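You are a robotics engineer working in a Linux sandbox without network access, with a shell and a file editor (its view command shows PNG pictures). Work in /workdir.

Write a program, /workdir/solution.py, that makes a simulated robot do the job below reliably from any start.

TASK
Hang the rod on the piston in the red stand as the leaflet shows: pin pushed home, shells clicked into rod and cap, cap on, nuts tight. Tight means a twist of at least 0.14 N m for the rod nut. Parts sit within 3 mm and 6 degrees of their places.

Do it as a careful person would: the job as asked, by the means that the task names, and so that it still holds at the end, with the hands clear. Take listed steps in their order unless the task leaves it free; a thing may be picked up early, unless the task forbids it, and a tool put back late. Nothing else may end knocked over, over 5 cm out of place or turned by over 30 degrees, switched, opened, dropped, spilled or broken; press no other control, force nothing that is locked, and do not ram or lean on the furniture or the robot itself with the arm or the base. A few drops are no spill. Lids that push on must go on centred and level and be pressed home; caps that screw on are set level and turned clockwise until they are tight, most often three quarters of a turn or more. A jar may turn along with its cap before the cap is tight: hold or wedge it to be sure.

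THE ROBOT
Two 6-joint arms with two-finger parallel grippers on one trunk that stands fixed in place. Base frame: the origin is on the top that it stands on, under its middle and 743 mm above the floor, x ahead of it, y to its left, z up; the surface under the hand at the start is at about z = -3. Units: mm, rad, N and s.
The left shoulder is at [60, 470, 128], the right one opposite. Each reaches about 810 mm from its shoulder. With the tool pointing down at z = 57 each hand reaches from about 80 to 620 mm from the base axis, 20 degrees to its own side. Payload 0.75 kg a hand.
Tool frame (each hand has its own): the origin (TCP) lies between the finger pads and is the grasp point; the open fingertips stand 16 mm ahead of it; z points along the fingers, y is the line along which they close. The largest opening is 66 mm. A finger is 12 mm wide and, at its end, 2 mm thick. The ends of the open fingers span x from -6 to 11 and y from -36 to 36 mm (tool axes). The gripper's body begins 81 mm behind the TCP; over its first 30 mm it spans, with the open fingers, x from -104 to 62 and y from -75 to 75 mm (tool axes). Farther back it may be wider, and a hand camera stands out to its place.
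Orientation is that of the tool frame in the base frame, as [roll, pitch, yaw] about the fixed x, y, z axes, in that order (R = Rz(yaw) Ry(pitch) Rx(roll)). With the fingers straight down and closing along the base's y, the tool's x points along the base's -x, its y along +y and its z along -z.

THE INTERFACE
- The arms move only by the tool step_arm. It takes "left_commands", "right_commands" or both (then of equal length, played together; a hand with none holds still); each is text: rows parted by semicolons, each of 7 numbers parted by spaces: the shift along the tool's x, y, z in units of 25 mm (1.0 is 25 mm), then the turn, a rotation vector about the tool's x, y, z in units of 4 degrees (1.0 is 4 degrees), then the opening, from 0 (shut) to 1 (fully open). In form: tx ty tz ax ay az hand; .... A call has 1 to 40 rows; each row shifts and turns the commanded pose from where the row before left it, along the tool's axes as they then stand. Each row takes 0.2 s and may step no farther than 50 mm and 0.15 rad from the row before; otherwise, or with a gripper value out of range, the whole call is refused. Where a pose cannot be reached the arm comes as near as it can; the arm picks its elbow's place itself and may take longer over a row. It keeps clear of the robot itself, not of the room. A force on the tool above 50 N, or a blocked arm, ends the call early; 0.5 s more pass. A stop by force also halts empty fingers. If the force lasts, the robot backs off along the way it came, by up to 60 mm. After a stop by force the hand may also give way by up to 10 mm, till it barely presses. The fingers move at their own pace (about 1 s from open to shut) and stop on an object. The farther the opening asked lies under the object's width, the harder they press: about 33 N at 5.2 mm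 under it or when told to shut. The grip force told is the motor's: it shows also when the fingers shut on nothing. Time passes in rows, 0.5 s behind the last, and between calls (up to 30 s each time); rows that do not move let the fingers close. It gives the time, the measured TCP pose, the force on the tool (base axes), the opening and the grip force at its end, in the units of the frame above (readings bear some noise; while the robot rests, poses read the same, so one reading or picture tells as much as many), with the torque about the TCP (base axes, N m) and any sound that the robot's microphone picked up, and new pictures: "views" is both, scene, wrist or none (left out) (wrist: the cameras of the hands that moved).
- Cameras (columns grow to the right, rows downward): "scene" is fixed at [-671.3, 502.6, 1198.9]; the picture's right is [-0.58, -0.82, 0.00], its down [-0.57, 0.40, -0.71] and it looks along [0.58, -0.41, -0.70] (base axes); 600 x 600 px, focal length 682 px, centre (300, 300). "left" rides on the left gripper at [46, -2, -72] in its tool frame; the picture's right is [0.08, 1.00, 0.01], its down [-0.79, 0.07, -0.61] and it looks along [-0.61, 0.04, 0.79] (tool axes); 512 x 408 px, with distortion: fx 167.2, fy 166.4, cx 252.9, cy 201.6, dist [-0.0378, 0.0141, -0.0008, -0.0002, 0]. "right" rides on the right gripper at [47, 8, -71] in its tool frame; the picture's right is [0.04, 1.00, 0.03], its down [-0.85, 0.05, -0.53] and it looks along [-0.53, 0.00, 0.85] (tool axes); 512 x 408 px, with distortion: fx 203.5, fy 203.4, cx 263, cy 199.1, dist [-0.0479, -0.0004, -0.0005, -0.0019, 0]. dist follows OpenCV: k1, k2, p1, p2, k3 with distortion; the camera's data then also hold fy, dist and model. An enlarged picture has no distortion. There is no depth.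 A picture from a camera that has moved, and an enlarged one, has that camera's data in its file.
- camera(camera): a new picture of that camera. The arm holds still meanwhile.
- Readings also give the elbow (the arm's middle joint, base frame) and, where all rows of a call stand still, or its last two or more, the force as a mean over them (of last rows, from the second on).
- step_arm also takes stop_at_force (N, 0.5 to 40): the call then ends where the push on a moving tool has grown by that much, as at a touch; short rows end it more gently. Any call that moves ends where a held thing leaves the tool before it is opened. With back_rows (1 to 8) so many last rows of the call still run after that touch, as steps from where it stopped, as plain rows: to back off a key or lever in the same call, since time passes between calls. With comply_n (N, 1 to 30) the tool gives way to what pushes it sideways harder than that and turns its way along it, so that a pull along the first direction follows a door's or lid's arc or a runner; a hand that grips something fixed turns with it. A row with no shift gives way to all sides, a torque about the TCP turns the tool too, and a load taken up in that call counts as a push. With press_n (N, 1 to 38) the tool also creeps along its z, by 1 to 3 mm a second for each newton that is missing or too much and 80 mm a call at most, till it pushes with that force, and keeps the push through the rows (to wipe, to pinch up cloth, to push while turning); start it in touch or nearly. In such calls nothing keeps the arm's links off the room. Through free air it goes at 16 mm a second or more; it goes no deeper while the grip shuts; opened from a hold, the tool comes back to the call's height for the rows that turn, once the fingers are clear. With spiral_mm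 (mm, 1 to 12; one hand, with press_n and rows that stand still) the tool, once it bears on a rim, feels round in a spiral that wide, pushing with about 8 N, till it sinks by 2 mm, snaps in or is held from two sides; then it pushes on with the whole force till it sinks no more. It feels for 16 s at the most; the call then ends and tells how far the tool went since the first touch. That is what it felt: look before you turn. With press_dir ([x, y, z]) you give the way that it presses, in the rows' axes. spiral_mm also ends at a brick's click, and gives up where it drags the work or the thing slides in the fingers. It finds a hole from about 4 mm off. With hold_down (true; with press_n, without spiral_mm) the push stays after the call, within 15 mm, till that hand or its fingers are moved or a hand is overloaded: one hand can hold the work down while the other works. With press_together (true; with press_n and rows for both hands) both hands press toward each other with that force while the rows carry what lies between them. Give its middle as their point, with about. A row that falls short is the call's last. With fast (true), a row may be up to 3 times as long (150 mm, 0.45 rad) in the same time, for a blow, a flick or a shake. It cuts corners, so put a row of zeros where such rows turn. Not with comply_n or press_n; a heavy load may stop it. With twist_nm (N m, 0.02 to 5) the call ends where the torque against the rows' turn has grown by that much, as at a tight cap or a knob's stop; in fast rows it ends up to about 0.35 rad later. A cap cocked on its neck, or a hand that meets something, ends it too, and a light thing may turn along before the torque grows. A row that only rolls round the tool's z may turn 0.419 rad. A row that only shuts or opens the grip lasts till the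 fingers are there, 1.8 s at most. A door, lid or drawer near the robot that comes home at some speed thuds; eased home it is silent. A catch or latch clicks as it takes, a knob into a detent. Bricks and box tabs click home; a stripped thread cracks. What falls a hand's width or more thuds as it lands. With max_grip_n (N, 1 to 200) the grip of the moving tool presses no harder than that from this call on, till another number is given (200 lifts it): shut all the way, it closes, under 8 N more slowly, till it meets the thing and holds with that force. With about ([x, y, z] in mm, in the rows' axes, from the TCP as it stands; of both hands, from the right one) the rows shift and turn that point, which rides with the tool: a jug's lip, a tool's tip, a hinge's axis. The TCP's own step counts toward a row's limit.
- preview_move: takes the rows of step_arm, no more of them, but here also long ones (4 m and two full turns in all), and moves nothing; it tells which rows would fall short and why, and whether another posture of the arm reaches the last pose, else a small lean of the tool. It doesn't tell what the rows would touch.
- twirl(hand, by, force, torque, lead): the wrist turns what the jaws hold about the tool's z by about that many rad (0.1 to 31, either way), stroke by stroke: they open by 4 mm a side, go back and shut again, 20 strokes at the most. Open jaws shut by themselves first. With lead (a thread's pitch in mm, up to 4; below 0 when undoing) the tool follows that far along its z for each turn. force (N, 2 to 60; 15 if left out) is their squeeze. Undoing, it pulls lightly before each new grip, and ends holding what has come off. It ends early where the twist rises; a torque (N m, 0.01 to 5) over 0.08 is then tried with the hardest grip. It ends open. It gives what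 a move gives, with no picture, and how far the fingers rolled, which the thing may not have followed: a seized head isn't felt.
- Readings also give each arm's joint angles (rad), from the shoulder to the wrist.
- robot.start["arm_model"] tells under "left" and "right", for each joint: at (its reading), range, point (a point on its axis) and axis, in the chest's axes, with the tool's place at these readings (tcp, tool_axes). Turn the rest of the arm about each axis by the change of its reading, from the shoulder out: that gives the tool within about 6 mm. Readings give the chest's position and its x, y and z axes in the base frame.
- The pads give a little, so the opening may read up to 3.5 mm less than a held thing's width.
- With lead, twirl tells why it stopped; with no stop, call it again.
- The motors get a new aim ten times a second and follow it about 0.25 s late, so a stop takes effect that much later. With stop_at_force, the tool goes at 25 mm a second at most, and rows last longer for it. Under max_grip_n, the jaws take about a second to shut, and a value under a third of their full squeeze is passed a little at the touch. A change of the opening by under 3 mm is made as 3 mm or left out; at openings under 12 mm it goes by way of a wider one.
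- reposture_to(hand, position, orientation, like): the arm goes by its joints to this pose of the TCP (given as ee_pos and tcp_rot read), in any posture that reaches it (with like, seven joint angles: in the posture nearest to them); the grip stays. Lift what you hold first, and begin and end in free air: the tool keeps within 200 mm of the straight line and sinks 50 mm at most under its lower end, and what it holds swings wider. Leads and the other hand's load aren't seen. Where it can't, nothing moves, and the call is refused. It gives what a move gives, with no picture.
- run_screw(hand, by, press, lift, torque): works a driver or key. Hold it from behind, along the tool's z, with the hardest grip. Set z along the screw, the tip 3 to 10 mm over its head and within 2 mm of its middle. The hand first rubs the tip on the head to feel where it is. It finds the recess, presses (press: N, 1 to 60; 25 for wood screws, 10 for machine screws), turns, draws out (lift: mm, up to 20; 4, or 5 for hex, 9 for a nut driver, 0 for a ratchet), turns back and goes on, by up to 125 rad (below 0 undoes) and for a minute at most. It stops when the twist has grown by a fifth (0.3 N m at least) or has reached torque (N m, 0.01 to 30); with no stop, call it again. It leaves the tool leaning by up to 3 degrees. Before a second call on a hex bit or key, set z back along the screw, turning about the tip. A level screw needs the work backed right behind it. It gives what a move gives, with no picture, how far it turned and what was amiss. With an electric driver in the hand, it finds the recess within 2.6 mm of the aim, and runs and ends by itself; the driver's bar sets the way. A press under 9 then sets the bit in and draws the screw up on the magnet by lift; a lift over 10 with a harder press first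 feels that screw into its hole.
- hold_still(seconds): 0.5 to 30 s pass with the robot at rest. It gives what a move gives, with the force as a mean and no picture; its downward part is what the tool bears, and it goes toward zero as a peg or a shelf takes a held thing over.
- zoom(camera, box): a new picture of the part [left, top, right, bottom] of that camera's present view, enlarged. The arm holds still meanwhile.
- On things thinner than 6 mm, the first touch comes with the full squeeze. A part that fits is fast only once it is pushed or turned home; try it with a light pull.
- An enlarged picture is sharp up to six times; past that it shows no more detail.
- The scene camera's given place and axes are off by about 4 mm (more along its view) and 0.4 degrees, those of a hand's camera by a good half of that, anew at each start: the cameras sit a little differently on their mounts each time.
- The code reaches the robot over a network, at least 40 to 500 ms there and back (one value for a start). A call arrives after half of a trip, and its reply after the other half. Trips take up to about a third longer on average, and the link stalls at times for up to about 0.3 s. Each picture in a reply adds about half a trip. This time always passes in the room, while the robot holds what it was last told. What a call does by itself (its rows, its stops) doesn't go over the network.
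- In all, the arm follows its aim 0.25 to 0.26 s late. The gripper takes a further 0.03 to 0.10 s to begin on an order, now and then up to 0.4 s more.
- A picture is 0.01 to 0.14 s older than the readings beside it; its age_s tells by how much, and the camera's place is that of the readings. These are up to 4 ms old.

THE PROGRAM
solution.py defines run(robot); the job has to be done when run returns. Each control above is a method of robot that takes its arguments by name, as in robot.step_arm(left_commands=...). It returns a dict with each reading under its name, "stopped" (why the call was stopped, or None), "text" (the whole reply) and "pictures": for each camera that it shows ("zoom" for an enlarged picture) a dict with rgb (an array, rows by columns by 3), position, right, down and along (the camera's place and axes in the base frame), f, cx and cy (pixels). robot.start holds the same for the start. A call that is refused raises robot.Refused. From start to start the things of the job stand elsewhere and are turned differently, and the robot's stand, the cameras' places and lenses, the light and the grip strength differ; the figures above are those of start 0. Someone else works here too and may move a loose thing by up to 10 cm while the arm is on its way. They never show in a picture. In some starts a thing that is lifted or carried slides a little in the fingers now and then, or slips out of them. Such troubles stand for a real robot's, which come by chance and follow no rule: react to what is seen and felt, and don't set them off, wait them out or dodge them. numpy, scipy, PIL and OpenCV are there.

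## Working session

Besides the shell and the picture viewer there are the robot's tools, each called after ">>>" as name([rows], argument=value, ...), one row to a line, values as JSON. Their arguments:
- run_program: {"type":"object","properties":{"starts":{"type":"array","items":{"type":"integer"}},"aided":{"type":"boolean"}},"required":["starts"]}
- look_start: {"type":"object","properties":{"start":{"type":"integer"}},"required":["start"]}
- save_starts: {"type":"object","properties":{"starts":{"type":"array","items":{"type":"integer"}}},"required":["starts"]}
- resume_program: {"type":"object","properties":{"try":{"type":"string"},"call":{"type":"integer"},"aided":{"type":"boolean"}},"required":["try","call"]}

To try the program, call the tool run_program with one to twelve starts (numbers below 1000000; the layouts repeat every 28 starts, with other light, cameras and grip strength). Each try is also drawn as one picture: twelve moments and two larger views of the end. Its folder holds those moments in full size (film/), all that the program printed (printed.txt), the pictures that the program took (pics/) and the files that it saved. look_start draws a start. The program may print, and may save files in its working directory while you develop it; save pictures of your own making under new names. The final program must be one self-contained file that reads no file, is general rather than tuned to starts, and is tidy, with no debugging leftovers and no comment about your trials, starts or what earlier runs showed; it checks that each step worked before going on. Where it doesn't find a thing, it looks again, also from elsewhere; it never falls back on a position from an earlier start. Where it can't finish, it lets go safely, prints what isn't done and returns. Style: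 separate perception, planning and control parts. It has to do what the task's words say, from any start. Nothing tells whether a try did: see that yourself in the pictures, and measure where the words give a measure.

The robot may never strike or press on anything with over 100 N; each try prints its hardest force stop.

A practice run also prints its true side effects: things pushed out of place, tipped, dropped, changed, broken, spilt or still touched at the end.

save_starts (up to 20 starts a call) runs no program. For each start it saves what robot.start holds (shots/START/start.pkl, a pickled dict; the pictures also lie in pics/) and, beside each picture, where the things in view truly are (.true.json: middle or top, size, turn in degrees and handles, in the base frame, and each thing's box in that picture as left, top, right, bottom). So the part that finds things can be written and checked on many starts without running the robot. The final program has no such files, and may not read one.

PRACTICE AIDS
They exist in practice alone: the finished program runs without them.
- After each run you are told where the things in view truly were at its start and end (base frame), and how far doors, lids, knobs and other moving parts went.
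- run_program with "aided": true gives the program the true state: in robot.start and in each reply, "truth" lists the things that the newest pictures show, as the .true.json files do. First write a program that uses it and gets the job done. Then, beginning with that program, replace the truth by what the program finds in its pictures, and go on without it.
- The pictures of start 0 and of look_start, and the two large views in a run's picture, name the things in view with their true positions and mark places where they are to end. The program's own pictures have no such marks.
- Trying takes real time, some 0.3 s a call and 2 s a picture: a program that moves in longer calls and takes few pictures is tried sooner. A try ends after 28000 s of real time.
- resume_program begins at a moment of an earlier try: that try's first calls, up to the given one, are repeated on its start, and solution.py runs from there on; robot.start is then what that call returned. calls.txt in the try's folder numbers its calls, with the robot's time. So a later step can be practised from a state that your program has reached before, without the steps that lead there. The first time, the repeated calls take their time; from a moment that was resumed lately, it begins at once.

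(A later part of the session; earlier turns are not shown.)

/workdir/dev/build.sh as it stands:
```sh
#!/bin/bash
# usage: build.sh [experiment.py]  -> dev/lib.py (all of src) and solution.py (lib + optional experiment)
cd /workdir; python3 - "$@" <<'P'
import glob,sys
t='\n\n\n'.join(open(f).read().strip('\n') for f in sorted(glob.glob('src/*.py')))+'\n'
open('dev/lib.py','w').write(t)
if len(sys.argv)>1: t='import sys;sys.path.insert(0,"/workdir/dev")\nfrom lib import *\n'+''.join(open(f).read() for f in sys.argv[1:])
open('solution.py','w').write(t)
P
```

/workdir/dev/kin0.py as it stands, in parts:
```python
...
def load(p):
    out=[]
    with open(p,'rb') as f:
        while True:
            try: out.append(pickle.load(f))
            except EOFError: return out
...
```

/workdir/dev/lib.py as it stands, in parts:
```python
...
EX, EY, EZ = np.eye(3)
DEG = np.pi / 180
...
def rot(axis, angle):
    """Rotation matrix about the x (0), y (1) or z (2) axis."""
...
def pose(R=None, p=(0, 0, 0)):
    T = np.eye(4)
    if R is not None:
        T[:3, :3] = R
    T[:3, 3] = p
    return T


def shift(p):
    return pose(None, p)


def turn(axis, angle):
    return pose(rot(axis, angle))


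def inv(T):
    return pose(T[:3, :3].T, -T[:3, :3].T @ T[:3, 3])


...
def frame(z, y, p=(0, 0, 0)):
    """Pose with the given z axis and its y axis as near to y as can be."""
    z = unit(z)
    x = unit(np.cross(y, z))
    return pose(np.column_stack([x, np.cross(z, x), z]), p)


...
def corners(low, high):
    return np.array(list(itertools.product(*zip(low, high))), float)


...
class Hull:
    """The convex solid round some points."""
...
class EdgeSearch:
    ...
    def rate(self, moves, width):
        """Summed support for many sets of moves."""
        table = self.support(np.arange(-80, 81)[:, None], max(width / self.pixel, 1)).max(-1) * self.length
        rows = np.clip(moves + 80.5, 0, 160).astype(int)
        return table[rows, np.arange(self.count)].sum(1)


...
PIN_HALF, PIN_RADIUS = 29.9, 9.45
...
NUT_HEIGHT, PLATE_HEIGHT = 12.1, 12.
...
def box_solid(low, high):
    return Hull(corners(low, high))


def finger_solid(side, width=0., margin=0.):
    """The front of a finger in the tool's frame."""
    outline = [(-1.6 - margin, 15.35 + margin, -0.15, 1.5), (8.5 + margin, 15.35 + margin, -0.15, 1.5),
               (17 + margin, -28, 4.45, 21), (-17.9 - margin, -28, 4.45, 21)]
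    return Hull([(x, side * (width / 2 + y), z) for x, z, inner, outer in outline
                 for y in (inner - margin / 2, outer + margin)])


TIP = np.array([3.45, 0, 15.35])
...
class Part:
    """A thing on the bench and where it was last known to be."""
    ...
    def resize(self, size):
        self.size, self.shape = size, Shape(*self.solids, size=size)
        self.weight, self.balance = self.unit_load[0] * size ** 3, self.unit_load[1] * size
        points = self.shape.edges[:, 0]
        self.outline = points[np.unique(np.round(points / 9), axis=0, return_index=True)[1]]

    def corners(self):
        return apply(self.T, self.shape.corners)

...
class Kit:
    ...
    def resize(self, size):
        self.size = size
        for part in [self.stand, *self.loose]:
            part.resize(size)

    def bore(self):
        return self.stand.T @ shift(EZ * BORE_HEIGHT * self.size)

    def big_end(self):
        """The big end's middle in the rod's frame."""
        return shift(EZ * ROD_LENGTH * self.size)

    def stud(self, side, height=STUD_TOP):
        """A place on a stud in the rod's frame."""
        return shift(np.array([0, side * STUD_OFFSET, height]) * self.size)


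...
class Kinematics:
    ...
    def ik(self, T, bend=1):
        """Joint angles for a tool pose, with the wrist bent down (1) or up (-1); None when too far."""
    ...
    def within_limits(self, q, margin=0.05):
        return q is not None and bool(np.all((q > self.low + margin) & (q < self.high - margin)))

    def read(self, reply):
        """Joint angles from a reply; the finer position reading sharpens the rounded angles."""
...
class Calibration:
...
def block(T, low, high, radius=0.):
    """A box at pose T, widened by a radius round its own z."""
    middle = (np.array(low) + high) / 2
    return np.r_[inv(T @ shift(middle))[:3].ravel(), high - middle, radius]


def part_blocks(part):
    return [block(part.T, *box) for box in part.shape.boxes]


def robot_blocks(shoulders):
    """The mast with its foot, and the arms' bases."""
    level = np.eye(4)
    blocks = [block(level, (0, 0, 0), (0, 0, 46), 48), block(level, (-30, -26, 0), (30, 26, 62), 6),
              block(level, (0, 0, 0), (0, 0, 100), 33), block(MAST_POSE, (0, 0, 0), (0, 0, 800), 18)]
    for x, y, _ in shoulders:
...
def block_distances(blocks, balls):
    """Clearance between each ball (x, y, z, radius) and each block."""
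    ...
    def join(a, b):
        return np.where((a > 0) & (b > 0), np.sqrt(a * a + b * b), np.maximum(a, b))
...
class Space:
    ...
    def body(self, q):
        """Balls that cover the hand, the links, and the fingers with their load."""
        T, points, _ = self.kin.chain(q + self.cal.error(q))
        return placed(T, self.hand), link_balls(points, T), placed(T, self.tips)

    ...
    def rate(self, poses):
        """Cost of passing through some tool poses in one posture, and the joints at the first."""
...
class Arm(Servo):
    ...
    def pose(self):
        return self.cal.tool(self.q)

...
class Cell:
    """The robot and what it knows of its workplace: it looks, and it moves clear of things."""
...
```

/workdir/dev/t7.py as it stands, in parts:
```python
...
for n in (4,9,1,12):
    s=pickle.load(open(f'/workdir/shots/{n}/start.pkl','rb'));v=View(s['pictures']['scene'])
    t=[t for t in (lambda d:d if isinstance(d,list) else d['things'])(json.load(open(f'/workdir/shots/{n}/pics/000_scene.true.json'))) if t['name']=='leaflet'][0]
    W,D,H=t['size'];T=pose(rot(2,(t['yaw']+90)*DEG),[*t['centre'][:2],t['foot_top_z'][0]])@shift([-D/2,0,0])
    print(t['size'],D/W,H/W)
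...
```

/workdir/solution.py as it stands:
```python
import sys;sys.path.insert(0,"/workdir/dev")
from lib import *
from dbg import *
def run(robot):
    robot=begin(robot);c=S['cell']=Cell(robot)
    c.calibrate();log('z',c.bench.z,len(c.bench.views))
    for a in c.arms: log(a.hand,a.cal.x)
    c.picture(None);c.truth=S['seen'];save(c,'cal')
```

```bash
cd /workdir && python3 - <<'E'
import re
p='src/13_parts.py';t=open(p).read()
t=t.replace('''def finger_solid(''','''def leaflet_solids():
    """The leaning sheet and its foot, from the middle of their common edge; the reader looks along +x."""
    return [Hull([(x + d, y, z) for x, z in ((0, 0), (147, 260)) for d in (0, 2) for y in (-206, 206)]),
            box_solid((0, -206, 0), (189, 206, 1))]


def finger_solid(''')
open(p,'w').write(t)
p='src/22_space.py';t=open(p).read()
t=t.replace('''def part_blocks(part):
    return [block(part.T, *box) for box in part.shape.boxes]
''','''def part_blocks(part):
    if part.name != 'leaflet':
        return [block(part.T, *box) for box in part.shape.boxes]
    (top, half, height), depth = part.shape.boxes[0, 1], part.shape.high[0]
    sheet = part.T @ turn(1, np.arctan2(top, height))
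    return [block(sheet, (-4, -half - 4, 0), (12, half + 4, np.hypot(top, height) + 4)),
            block(part.T, (top / 2, -half, 0), (depth, half, height / 2)),
            block(part.T, (top * 0.8, -half, 0), (depth, half, height * 0.8)), block(part.T, *part.shape.boxes[1])]
''')
open(p,'w').write(t)
E
cat > src/23_grasps.py <<'E'
Grasp = namedtuple('Grasp', 'T width cost')  # the tool's pose in the part's frame


def pinches(point, approach, closing, width, cost=0.):
    """The two grasps that put the fingertips at a point of the part."""
    return [Grasp(frame(approach, side * closing, point) @ shift(-TIP), width, cost) for side in (1, -1)]


def leaning(axis, degrees):
    """Straight down, but turned about an axis."""
    return rot(axis, degrees * DEG) @ -EZ


def fitting_grasps(part):
    """Grasps with which a part can be put in its place."""
    k = part.size
    if part.name == 'rod':
        groups = [pinches(np.array([-3, 0, 78]) * k, leaning(1, 90 - lean), EY, 26 * k, abs(lean - 10) / 30)
                  for lean in (0, 10, 20)]
    elif part.name == 'pin':
        groups = [pinches(-9 * k * EX + 5 * leaning(1, -lean), leaning(1, -lean), EY, 2 * PIN_RADIUS * k, lean / 60)
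                  for lean in (10, 20, 30, 40)]
    elif part.name == 'shell':
        groups = [pinches(leaning(0, lean) * 22.2 * k, leaning(0, lean), EX, 19 * k, abs(lean) / 10)
                  for lean in (0, 15, -15, 30, -30)]
    elif part.name == 'cap':
        groups = [pinches(-23 * k * EZ, -leaning(0, lean), EX, 20.9 * k, abs(lean) / 15) for lean in (0, 20, -20)]
    else:
        groups = [[Grasp(frame(-EZ, EX, (NUT_HEIGHT * k - 6 + TIP[2]) * EZ), 13 * k, 0.)]]
    return sum(groups, [])


def lifting_grasps(part):
    """Further grasps, good for passing a part to the other hand or for putting it down anew."""
    k = part.size
    groups = []
    if part.name == 'cap':
        groups = [pinches(np.array([0, 24, -15]) * k, leaning(0, lean), EX, 20.9 * k, abs(lean) / 60)
                  for lean in (0, -20, -40, 20)]
    return sum(groups, [])


def backed(T, distance):
    """A tool pose drawn back along the fingers."""
    return T @ shift(-distance * EZ)
E
cat > src/24_planner.py <<'E'
Goal = namedtuple('Goal', 'poses way bases')  # equally good places, the shift to where the way in begins, neighbours
Move = namedtuple('Move', 'cost arm grasp T q')  # T: the part's pose; q: the joints where the move begins


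def cheapest(moves):
    return min(moves, key=lambda move: move.cost, default=Move(np.inf, None, None, None, None))


class Planner:
    """Chooses hands and grasps."""

    STANDOFF = 60  # mm from which a hand comes straight at a part
    GAP = 7  # mm between each open finger and the part

    def __init__(self, cell):
        self.cell = cell

    def take(self, arm, part, grasp):
        """The best way to pick a part up with one grasp."""
        space = self.cell.space(arm, grasp.width + 2 * self.GAP, [part], alone=True)
        moves = []
        for T in (part.T @ twin for twin in part.twins):
            cost, q = space.rate([backed(T @ grasp.T, d) for d in (self.STANDOFF, 15, 0)])
            moves.append(Move(cost + grasp.cost, arm, grasp, T, q))
        return cheapest(moves)

    def put(self, arm, part, grasp, goal):
        """The best way to bring a part to its goal with one grasp."""
        space = self.cell.space(arm, grasp.width + self.GAP, goal.bases, (part, inv(grasp.T)), alone=True)
        bare = self.cell.space(arm, grasp.width + self.GAP, [part], alone=True)
        moves = []
        for T in goal.poses:
            cost, q = space.rate([shift(share * goal.way) @ T @ grasp.T for share in (1, 0.5, 0)])
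            if q is not None:
                cost = max(cost, bare.rate([T @ grasp.T, backed(T @ grasp.T, 25)])[0])
            moves.append(Move(cost, arm, grasp, T, q))
        return cheapest(moves)

    def direct(self, part, goal):
        """The best (cost, take, put) for one hand alone."""
        plans = [(np.inf, None, None)]
        for arm, grasp in itertools.product(self.cell.arms, fitting_grasps(part)):
            take = self.take(arm, part, grasp)
            if take.q is not None:
                put = self.put(arm, part, grasp, goal)
                plans.append((take.cost + put.cost, take, put))
        return min(plans, key=lambda plan: plan[0])
E
cat > dev/tr.py <<'E'
"""truth -> poses (development only)"""
from lib import *
import json,pickle
def truth_pose(t,k,z=None):
    n=t['name'].split()[-1];c=np.array(t['centre']);y=t['yaw']*DEG;f=t['foot_top_z'][0]
    if n=='piston': return pose(rot(2,y+np.pi),[*c[:2],f-12*k])
    if n=='rod': return pose(rot(2,y+np.pi),c)@turn(1,np.pi/2)@shift([0,0,-72*k])
    if n=='pin': return pose(rot(2,y+np.pi/2),c)
    if n=='cap': return pose(rot(2,y),[*c[:2],t['foot_top_z'][1]])
    if n=='shell' and t['tilt']<45: return pose(rot(2,y),[*c[:2],f+22.8*k])
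    if n=='shell': return pose(rot(2,y),c)@turn(1,np.pi/2)@shift([0,0,11.4*k])
    if n=='nut': return pose(rot(2,y),[*c[:2],f])
    if n=='leaflet': return pose(rot(2,y+np.pi/2),[*c[:2],f])@shift([-t['size'][1]/2,0,0])
def all_truth(n):
    out=[]
    for cam in ('scene','left','right'):
        d=json.load(open(f'/workdir/shots/{n}/pics/000_{cam}.true.json'));d=d if isinstance(d,list) else d['things']
        out+=[t for t in d if not any(t['centre']==o['centre'] for o in out)]
    return out
def set_truth(c,truth,dx=(0,0,0)):
    k=[t for t in truth if t['name'].endswith('rod')][0]['size'][2]/171
    kit=c.kit;kit.resize(k);sh=list(kit.shells);nu=list(kit.nuts);c.furniture=[]
    for t in truth:
        n=t['name'].split()[-1]
        if n=='leaflet': p=Part('leaflet',leaflet_solids());p.resize(t['size'][0]/412);c.furniture.append(p)
        elif n=='chart': continue
        else: p=sh.pop(0) if n=='shell' else nu.pop(0) if n=='nut' else getattr(kit,n.replace('piston','stand'))
        p.T=shift(dx)@truth_pose(t,k)
def fake(n):
    class R: start=pickle.load(open(f'/workdir/shots/{n}/start.pkl','rb'))
    c=Cell(R);set_truth(c,all_truth(n));c.bench.z=c.kit.stand.T[2,3];return c
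E
cat > dev/t8.py <<'E'
from dbg import *
from tr import *
for n in range(28):
    if n==6: continue
    t0=time.time();c=fake(n);P=Planner(c);kit=c.kit;k=kit.size;o=[]
    def rep(part,goal):
        if part.T is None: o.append('?');return
        cost,a,b=P.direct(part,goal)
        o.append('%s --'%part.name if cost==np.inf else '%s %s %.1f+%.1f'%(part.name,a.arm.hand[0],a.cost,b.cost))
        return a,b
    rep(kit.rod,Goal([kit.bore()@w for w in kit.rod.twins],EZ*90*k,[kit.stand]));kit.rod.T=kit.bore()
    r=rep(kit.pin,Goal([kit.bore()@shift(-EX*34*k)@turn(0,a*DEG) for a in range(-75,76,15)],-kit.bore()[:3,0]*34*k,[kit.stand,kit.rod]));kit.pin.T=kit.bore()
    if r[0]: o.append(str(np.round((inv(kit.bore())@r[1].T@r[1].grasp.T)[:3,2],2)))
    B=kit.rod.T@kit.big_end()
    for s in kit.shells:
        rep(s,Goal([B@w for w in s.twins],EZ*60,[kit.rod]));rep(s,Goal([kit.cap.T@w for w in s.twins],EZ*35,[kit.cap]))
    for s in kit.shells: s.T=None
    kit.cap.T=B@turn(0,np.pi)
    for s in kit.nuts:
        for side in(-1,1): rep(s,Goal([kit.rod.T@kit.stud(side)@w for w in s.twins],EZ*15,[kit.rod,kit.cap]))
    print(n,' | '.join(o).replace('shell','s').replace('nut','n'),'%.0fs'%(time.time()-t0))
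E
dev/build.sh; cd dev; python3 t8.py
```

```text
Traceback (most recent call last):
  File "/workdir/dev/t8.py", line 5, in <module>
    t0=time.time();c=fake(n);P=Planner(c);kit=c.kit;k=kit.size;o=[]
                     ~~~~^^^
  File "/workdir/dev/tr.py", line 31, in fake
    c=Cell(R);set_truth(c,all_truth(n));c.bench.z=c.kit.stand.T[2,3];return c
                                                  ~~~~~~~~~~~~~^^^^^
TypeError: 'NoneType' object is not subscriptable
```

```bash
cd /workdir && python3 - <<'E'
p='dev/tr.py';t=open(p).read()
t=t.replace("set_truth(c,all_truth(n));c.bench.z=c.kit.stand.T[2,3];return c","set_truth(c,all_truth(n));c.bench.z=c.furniture[0].T[2,3]\n    if c.kit.stand.T is None: c.kit.stand.T=shift([165,0,c.bench.z])\n    return c")
open(p,'w').write(t)
E
cd dev; OMP_NUM_THREADS=1 python3 t8.py
```

```text
0 rod -- | pin l 0.3+3.7 | [ 0.17 -0.85 -0.49] | s r 0.1+4.0 | s r 0.1+4.1 | s r 0.1+4.0 | s r 0.1+4.1 | n r 0.4+1.3 | n r 0.4+2.6 | n r 0.2+1.3 | n r 0.2+2.6 1s
1 rod -- | pin r 0.2+3.2 | [ 0.17 -0.85 -0.49] | s l 0.1+4.2 | s l 0.1+4.2 | s l 0.1+4.2 | s l 0.1+4.2 | n l 1.5+1.7 | n -- | n l 6.8+1.7 | n -- 1s
2 rod l 0.7+3.9 | pin l 1.9+4.0 | [ 0.17 -0.85 -0.49] | s r 0.1+4.0 | s r 1.6+5.6 | s r 0.1+4.0 | s r 1.6+5.6 | n r 0.1+1.4 | n r 0.1+2.5 | n r 0.1+1.4 | n r 0.1+2.5 1s
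3 rod -- | pin l 0.5+2.8 | [ 0.34 -0.47 -0.81] | s r 0.3+4.3 | s r 0.3+5.0 | s r 5.5+4.3 | s r 5.5+5.0 | n r 0.2+1.5 | n -- | n r 0.1+1.5 | n -- 1s
4 rod -- | pin l 0.3+3.6 | [ 0.17 -0.85 -0.49] | s r 0.1+4.0 | s r 0.1+4.4 | s r 1.3+4.0 | s r 1.3+4.4 | n r 0.0+1.3 | n r 0.0+2.4 | n r 0.1+1.3 | n r 0.1+2.4 1s
5 rod l 0.5+3.7 | pin l 0.4+3.6 | [ 0.17 -0.85 -0.49] | s l 1.6+4.0 | s r 1.7+4.1 | s r 0.6+4.0 | s r 0.6+4.1 | n r 1.1+1.3 | n l 0.1+1.3 | n r 0.0+1.3 | n r 0.0+2.9 1s
7 rod l 0.8+3.7 | pin l 1.0+3.0 | [ 0.34 -0.47 -0.81] | s -- | s -- | s -- | s -- | n r 2.3+1.2 | n -- | n r 0.2+1.2 | n -- 1s
8 rod -- | pin l 0.7+3.1 | [ 0.34 -0.47 -0.81] | s r 0.2+4.0 | s r 0.2+4.1 | s r 0.1+4.0 | s r 0.1+4.1 | n r 1.4+1.3 | n l 0.6+1.3 | n r 0.0+1.3 | n -- 1s
9 rod l 0.5+4.0 | pin -- | s l 3.6+4.8 | s l 3.6+4.1 | s -- | s -- | n r 0.0+1.2 | n r 0.0+2.1 | n r 0.0+1.2 | n r 0.0+2.1 1s
10 rod -- | pin l 2.8+3.8 | [ 0.17 -0.85 -0.49] | s r 0.7+4.0 | s r 0.7+4.1 | s r 0.4+4.0 | s r 0.4+4.1 | n r 0.0+1.3 | n -- | n r 0.2+1.3 | n -- 1s
11 rod -- | pin -- | s r 0.4+4.0 | s r 0.4+4.1 | s r 1.4+4.0 | s r 1.4+4.1 | n r 0.1+1.3 | n r 0.1+1.6 | n r 0.5+1.3 | n r 0.5+1.6 1s
12 rod -- | pin l 1.0+3.3 | [ 0.17 -0.85 -0.49] | s r 0.1+4.1 | s r 0.1+4.2 | s r 0.4+4.1 | s r 0.4+4.2 | n r 0.7+1.2 | n l 1.1+1.2 | ? | ? 1s
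13 rod l 0.6+2.6 | pin l 4.5+3.4 | [ 0.17 -0.85 -0.49] | s r 2.1+4.2 | s r 2.1+4.2 | s r 0.3+4.5 | s r 0.3+5.0 | n r 0.0+1.9 | n -- | n l 0.0+1.6 | n l 0.0+1.2 2s
14 rod -- | pin l 0.5+7.4 | [ 0.34  0.24 -0.91] | s r 0.1+4.1 | s r 0.1+4.2 | s r 0.2+4.1 | s r 0.2+4.2 | n r 0.0+1.2 | n r 0.0+1.4 | n r 0.1+1.2 | n r 0.1+1.4 1s
15 rod l 0.5+6.2 | pin l 0.3+8.1 | [ 0.17 -0.85 -0.49] | s r 0.1+4.0 | s r 0.1+4.1 | s r 0.1+4.0 | s r 0.1+4.1 | n r 0.2+1.3 | n r 0.2+1.7 | n r 0.6+1.3 | n l 0.9+1.4 1s
16 rod l 0.6+3.6 | pin l 0.5+3.5 | [ 0.34 -0.81 -0.47] | s l 0.5+4.1 | s l 2.0+4.1 | s r 0.6+4.1 | s r 0.6+4.1 | n r 0.1+1.1 | n -- | n r 0.1+1.1 | n -- 1s
17 rod l 0.6+3.2 | pin l 0.4+8.8 | [ 0.17 -0.85 -0.49] | s r 5.6+4.1 | s r 5.6+4.2 | s r 0.2+4.0 | s r 0.2+4.1 | n r 0.4+1.3 | n r 0.4+1.9 | n r 0.4+1.3 | n r 0.4+1.9 1s
18 rod l 0.6+3.0 | pin l 1.9+3.7 | [ 0.17 -0.85 -0.49] | s r 0.1+4.0 | s r 0.1+4.1 | s r 0.2+4.0 | s r 0.2+4.1 | n -- | n -- | n l 0.8+2.0 | n l 0.8+1.3 1s
19 rod l 0.5+3.7 | pin l 0.3+3.7 | [ 0.17 -0.85 -0.49] | s r 0.5+4.0 | s r 0.5+4.1 | s r 0.2+4.0 | s r 0.2+4.1 | n r 0.0+1.3 | n r 0.0+2.5 | n r 0.6+1.3 | n r 0.6+2.5 1s
20 rod l 1.4+3.6 | pin l 0.9+3.3 | [ 0.34 -0.81 -0.47] | s l 13.7+4.1 | s l 13.7+4.2 | s r 0.1+4.1 | s r 0.1+4.2 | n r 0.1+1.1 | n -- | n r 3.9+1.1 | n -- 1s
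21 rod l 0.6+3.8 | pin l 0.3+3.9 | [ 0.17 -0.85 -0.49] | s -- | s -- | s r 0.2+4.0 | s r 0.2+4.1 | n r 0.8+1.4 | n r 0.8+2.4 | n r 0.0+1.4 | n r 0.0+2.4 1s
22 rod -- | pin l 0.3+3.5 | [ 0.17 -0.85 -0.49] | s l 0.8+4.0 | s r 2.0+4.1 | s r 0.1+4.0 | s r 0.1+4.1 | n -- | n -- | n r 1.1+1.2 | n l 0.0+1.2 1s
23 rod l 0.5+3.4 | pin l 0.4+3.9 | [ 0.17 -0.85 -0.49] | s r 0.2+4.0 | s r 1.9+4.1 | s r 0.1+4.0 | s r 1.7+4.1 | n r 0.0+1.4 | n r 0.0+2.3 | n r 1.2+1.4 | n r 1.2+2.3 1s
24 rod -- | pin l 0.7+2.7 | [ 0.5  -0.43 -0.75] | s -- | s -- | s r 1.7+4.0 | s r 1.7+4.1 | n r 0.0+1.3 | n -- | n r 0.0+1.3 | n -- 1s
25 rod l 0.9+3.8 | pin l 0.4+3.7 | [ 0.17 -0.85 -0.49] | s r 0.1+4.0 | s r 0.1+4.1 | s r 0.1+4.0 | s r 0.1+4.1 | n r 0.1+1.3 | n r 0.1+2.2 | n r 0.1+1.3 | n r 0.1+2.2 1s
26 rod -- | pin l 0.5+2.3 | [ 0.34 -0.47 -0.81] | s r 2.5+4.1 | s r 2.5+4.1 | s l 0.8+4.1 | s r 1.0+4.1 | n r 0.1+1.3 | n l 0.1+1.2 | n r 2.6+1.3 | n -- 1s
27 rod l 0.5+2.8 | pin l 0.6+3.6 | [ 0.17 -0.85 -0.49] | s r 0.1+4.0 | s r 0.1+4.1 | s r 0.6+4.0 | s r 0.6+4.1 | n r 9.2+1.3 | n l 8.5+1.2 | n r 0.0+1.3 | n r 0.0+3.6 1s
```

```bash
cd /workdir/dev && cat > t9.py <<'E'
from dbg import *
from tr import *
c=fake(4);a=c.arms[0];print(a.kin.low,a.kin.high,a.kin.upper,a.kin.fore,a.kin.reach,a.kin.crank)
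def why(sp,T):
    o=[]
    for b in(1,-1):
        q=sp.kin.ik(T,b)
        if q is None: return 'far'
        h,l,t=sp.body(q)
        o.append('%s %s h%.0f l%.0f t%.0f'%(' '.join('%.2f'%v for v in q),sp.kin.within_limits(q),block_distances(sp.blocks,h).min(),block_distances(sp.blocks,l[:-2]).min(),block_distances(sp.blocks,t).min()))
    return ' || '.join(o)
if __name__=='__main__':
  for n in (0,4,8,10,11,1,24):
    c=fake(n);kit=c.kit;print(n,kit.stand.T[:3,3],c.furniture[0].corners()[[0,2],:2].ravel())
    for a in c.arms[n==1:][:1]:
      for g in fitting_grasps(kit.rod)[::2]:
        sp=c.space(a,30,[kit.stand],alone=True)
        for w in kit.rod.twins[:1]:
            print(' ',(kit.bore()@w@g.T)[:3,2],(kit.bore()@w@g.T)[2,0].round(),why(sp,kit.bore()@w@g.T))
E
python3 t9.py
```

```text
[-3.05 -1.82  0.03 -3.05 -1.83 -3.05] [3.05 1.22 3.11 3.05 2.2  3.05] 305.8517778271037 300.0516788821552 199.71001477141803 0.19586531688004094
0 [165.   0.  -3.] [427.04  77.56 320.4  475.52]
  [-1.  0. -0.] 1.0 -0.98 1.05 0.91 -1.32 2.11 -1.11 True h-10 l71 t0 || -0.98 1.05 0.91 1.82 -2.11 2.04 False h-10 l71 t0
  [-0.98  0.   -0.17] 1.0 -0.98 0.98 0.93 -1.17 2.05 -1.08 True h14 l100 t3 || -0.98 0.98 0.93 1.97 -2.05 2.06 False h14 l100 t3
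  [-0.94  0.   -0.34] 1.0 -0.99 0.90 0.95 -1.03 1.98 -1.07 True h40 l111 t5 || -0.99 0.90 0.95 2.11 -1.98 2.07 False h40 l111 t5
4 [181.   -12.    -0.86] [394.33   9.73 401.7  431.66]
  [-1.    0.03 -0.  ] 1.0 -0.97 1.19 0.63 -1.40 2.18 -1.28 False h-9 l17 t-0 || -0.97 1.19 0.63 1.74 -2.18 1.87 False h-9 l17 t-0
  [-0.98  0.03 -0.17] 1.0 -0.98 1.11 0.64 -1.24 2.14 -1.23 True h-6 l37 t2 || -0.98 1.11 0.64 1.91 -2.14 1.91 False h-6 l37 t2
  [-0.94  0.03 -0.34] 1.0 -0.99 1.03 0.68 -1.07 2.08 -1.18 True h17 l61 t5 || -0.99 1.03 0.68 2.07 -2.08 1.96 False h17 l61 t5
8 [176.    16.    -1.93] [434.44 -23.69 397.31 400.69]
  [-1.    0.05 -0.  ] 1.0 -0.96 1.05 0.89 -1.29 2.18 -1.10 False h-15 l50 t-0 || -0.96 1.05 0.89 1.85 -2.18 2.04 False h-15 l50 t-0
  [-0.98  0.05 -0.17] 1.0 -0.96 0.98 0.91 -1.14 2.12 -1.07 True h-0 l71 t2 || -0.96 0.98 0.91 2.00 -2.12 2.07 False h-0 l71 t2
  [-0.94  0.05 -0.34] 1.0 -0.97 0.90 0.93 -1.00 2.05 -1.04 True h25 l97 t5 || -0.97 0.90 0.93 2.14 -2.05 2.10 False h25 l97 t5
10 [158.    24.    -4.65] [222.24 125.08 297.78 553.47]
  [-0.99 -0.1  -0.  ] 1.0 -0.94 0.90 1.24 -1.27 2.01 -0.94 True h-10 l-39 t0 || -0.94 0.90 1.24 1.87 -2.01 2.20 False h-10 l-39 t0
  [-0.98 -0.1  -0.17] 1.0 -0.95 0.82 1.25 -1.15 1.93 -0.95 True h13 l-33 t3 || -0.95 0.82 1.25 2.00 -1.93 2.19 False h13 l-33 t3
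  [-0.93 -0.1  -0.34] 1.0 -0.96 0.74 1.26 -1.02 1.84 -0.97 True h23 l-15 t5 || -0.96 0.74 1.26 2.12 -1.84 2.17 False h23 l-15 t5
11 [142.   -80.    -9.65] [351.36  38.33 407.44 437.41]
  [-0.99  0.1  -0.  ] 1.0 far
  [-0.98  0.1  -0.17] 1.0 far
  [-0.93  0.1  -0.34] 1.0 far
1 [377.    69.    -5.56] [ 270.5  100.   270.5 -312. ]
  [ 1.   -0.02 -0.  ] 1.0 1.38 0.98 1.04 -1.65 1.41 -1.12 True h-30 l-51 t-1 || 1.38 0.98 1.04 1.50 -1.41 2.02 True h-30 l-51 t-1
  [ 0.98 -0.02 -0.17] 1.0 1.38 0.92 1.03 -1.47 1.34 -1.22 True h-28 l-44 t2 || 1.38 0.92 1.03 1.67 -1.34 1.92 True h-28 l-44 t2
  [ 0.94 -0.02 -0.34] 1.0 1.36 0.87 0.99 -1.28 1.30 -1.36 True h-31 l-38 t6 || 1.36 0.87 0.99 1.86 -1.30 1.79 True h-31 l-38 t6
24 [175.  20.  -9.] [421.52  90.06 495.75 471.91]
  [-0.99  0.1  -0.  ] 1.0 -0.97 1.09 0.84 -1.27 2.23 -1.11 False h-7 l43 t-0 || -0.97 1.09 0.84 1.87 -2.23 2.04 False h-7 l43 t-0
  [-0.98  0.1  -0.17] 1.0 -0.97 1.02 0.86 -1.12 2.16 -1.06 False h-8 l73 t2 || -0.97 1.02 0.86 2.02 -2.16 2.08 False h-8 l73 t2
  [-0.93  0.1  -0.34] 1.0 -0.98 0.93 0.90 -0.98 2.08 -1.02 True h13 l101 t5 || -0.98 0.93 0.90 2.16 -2.08 2.12 False h13 l101 t5
```

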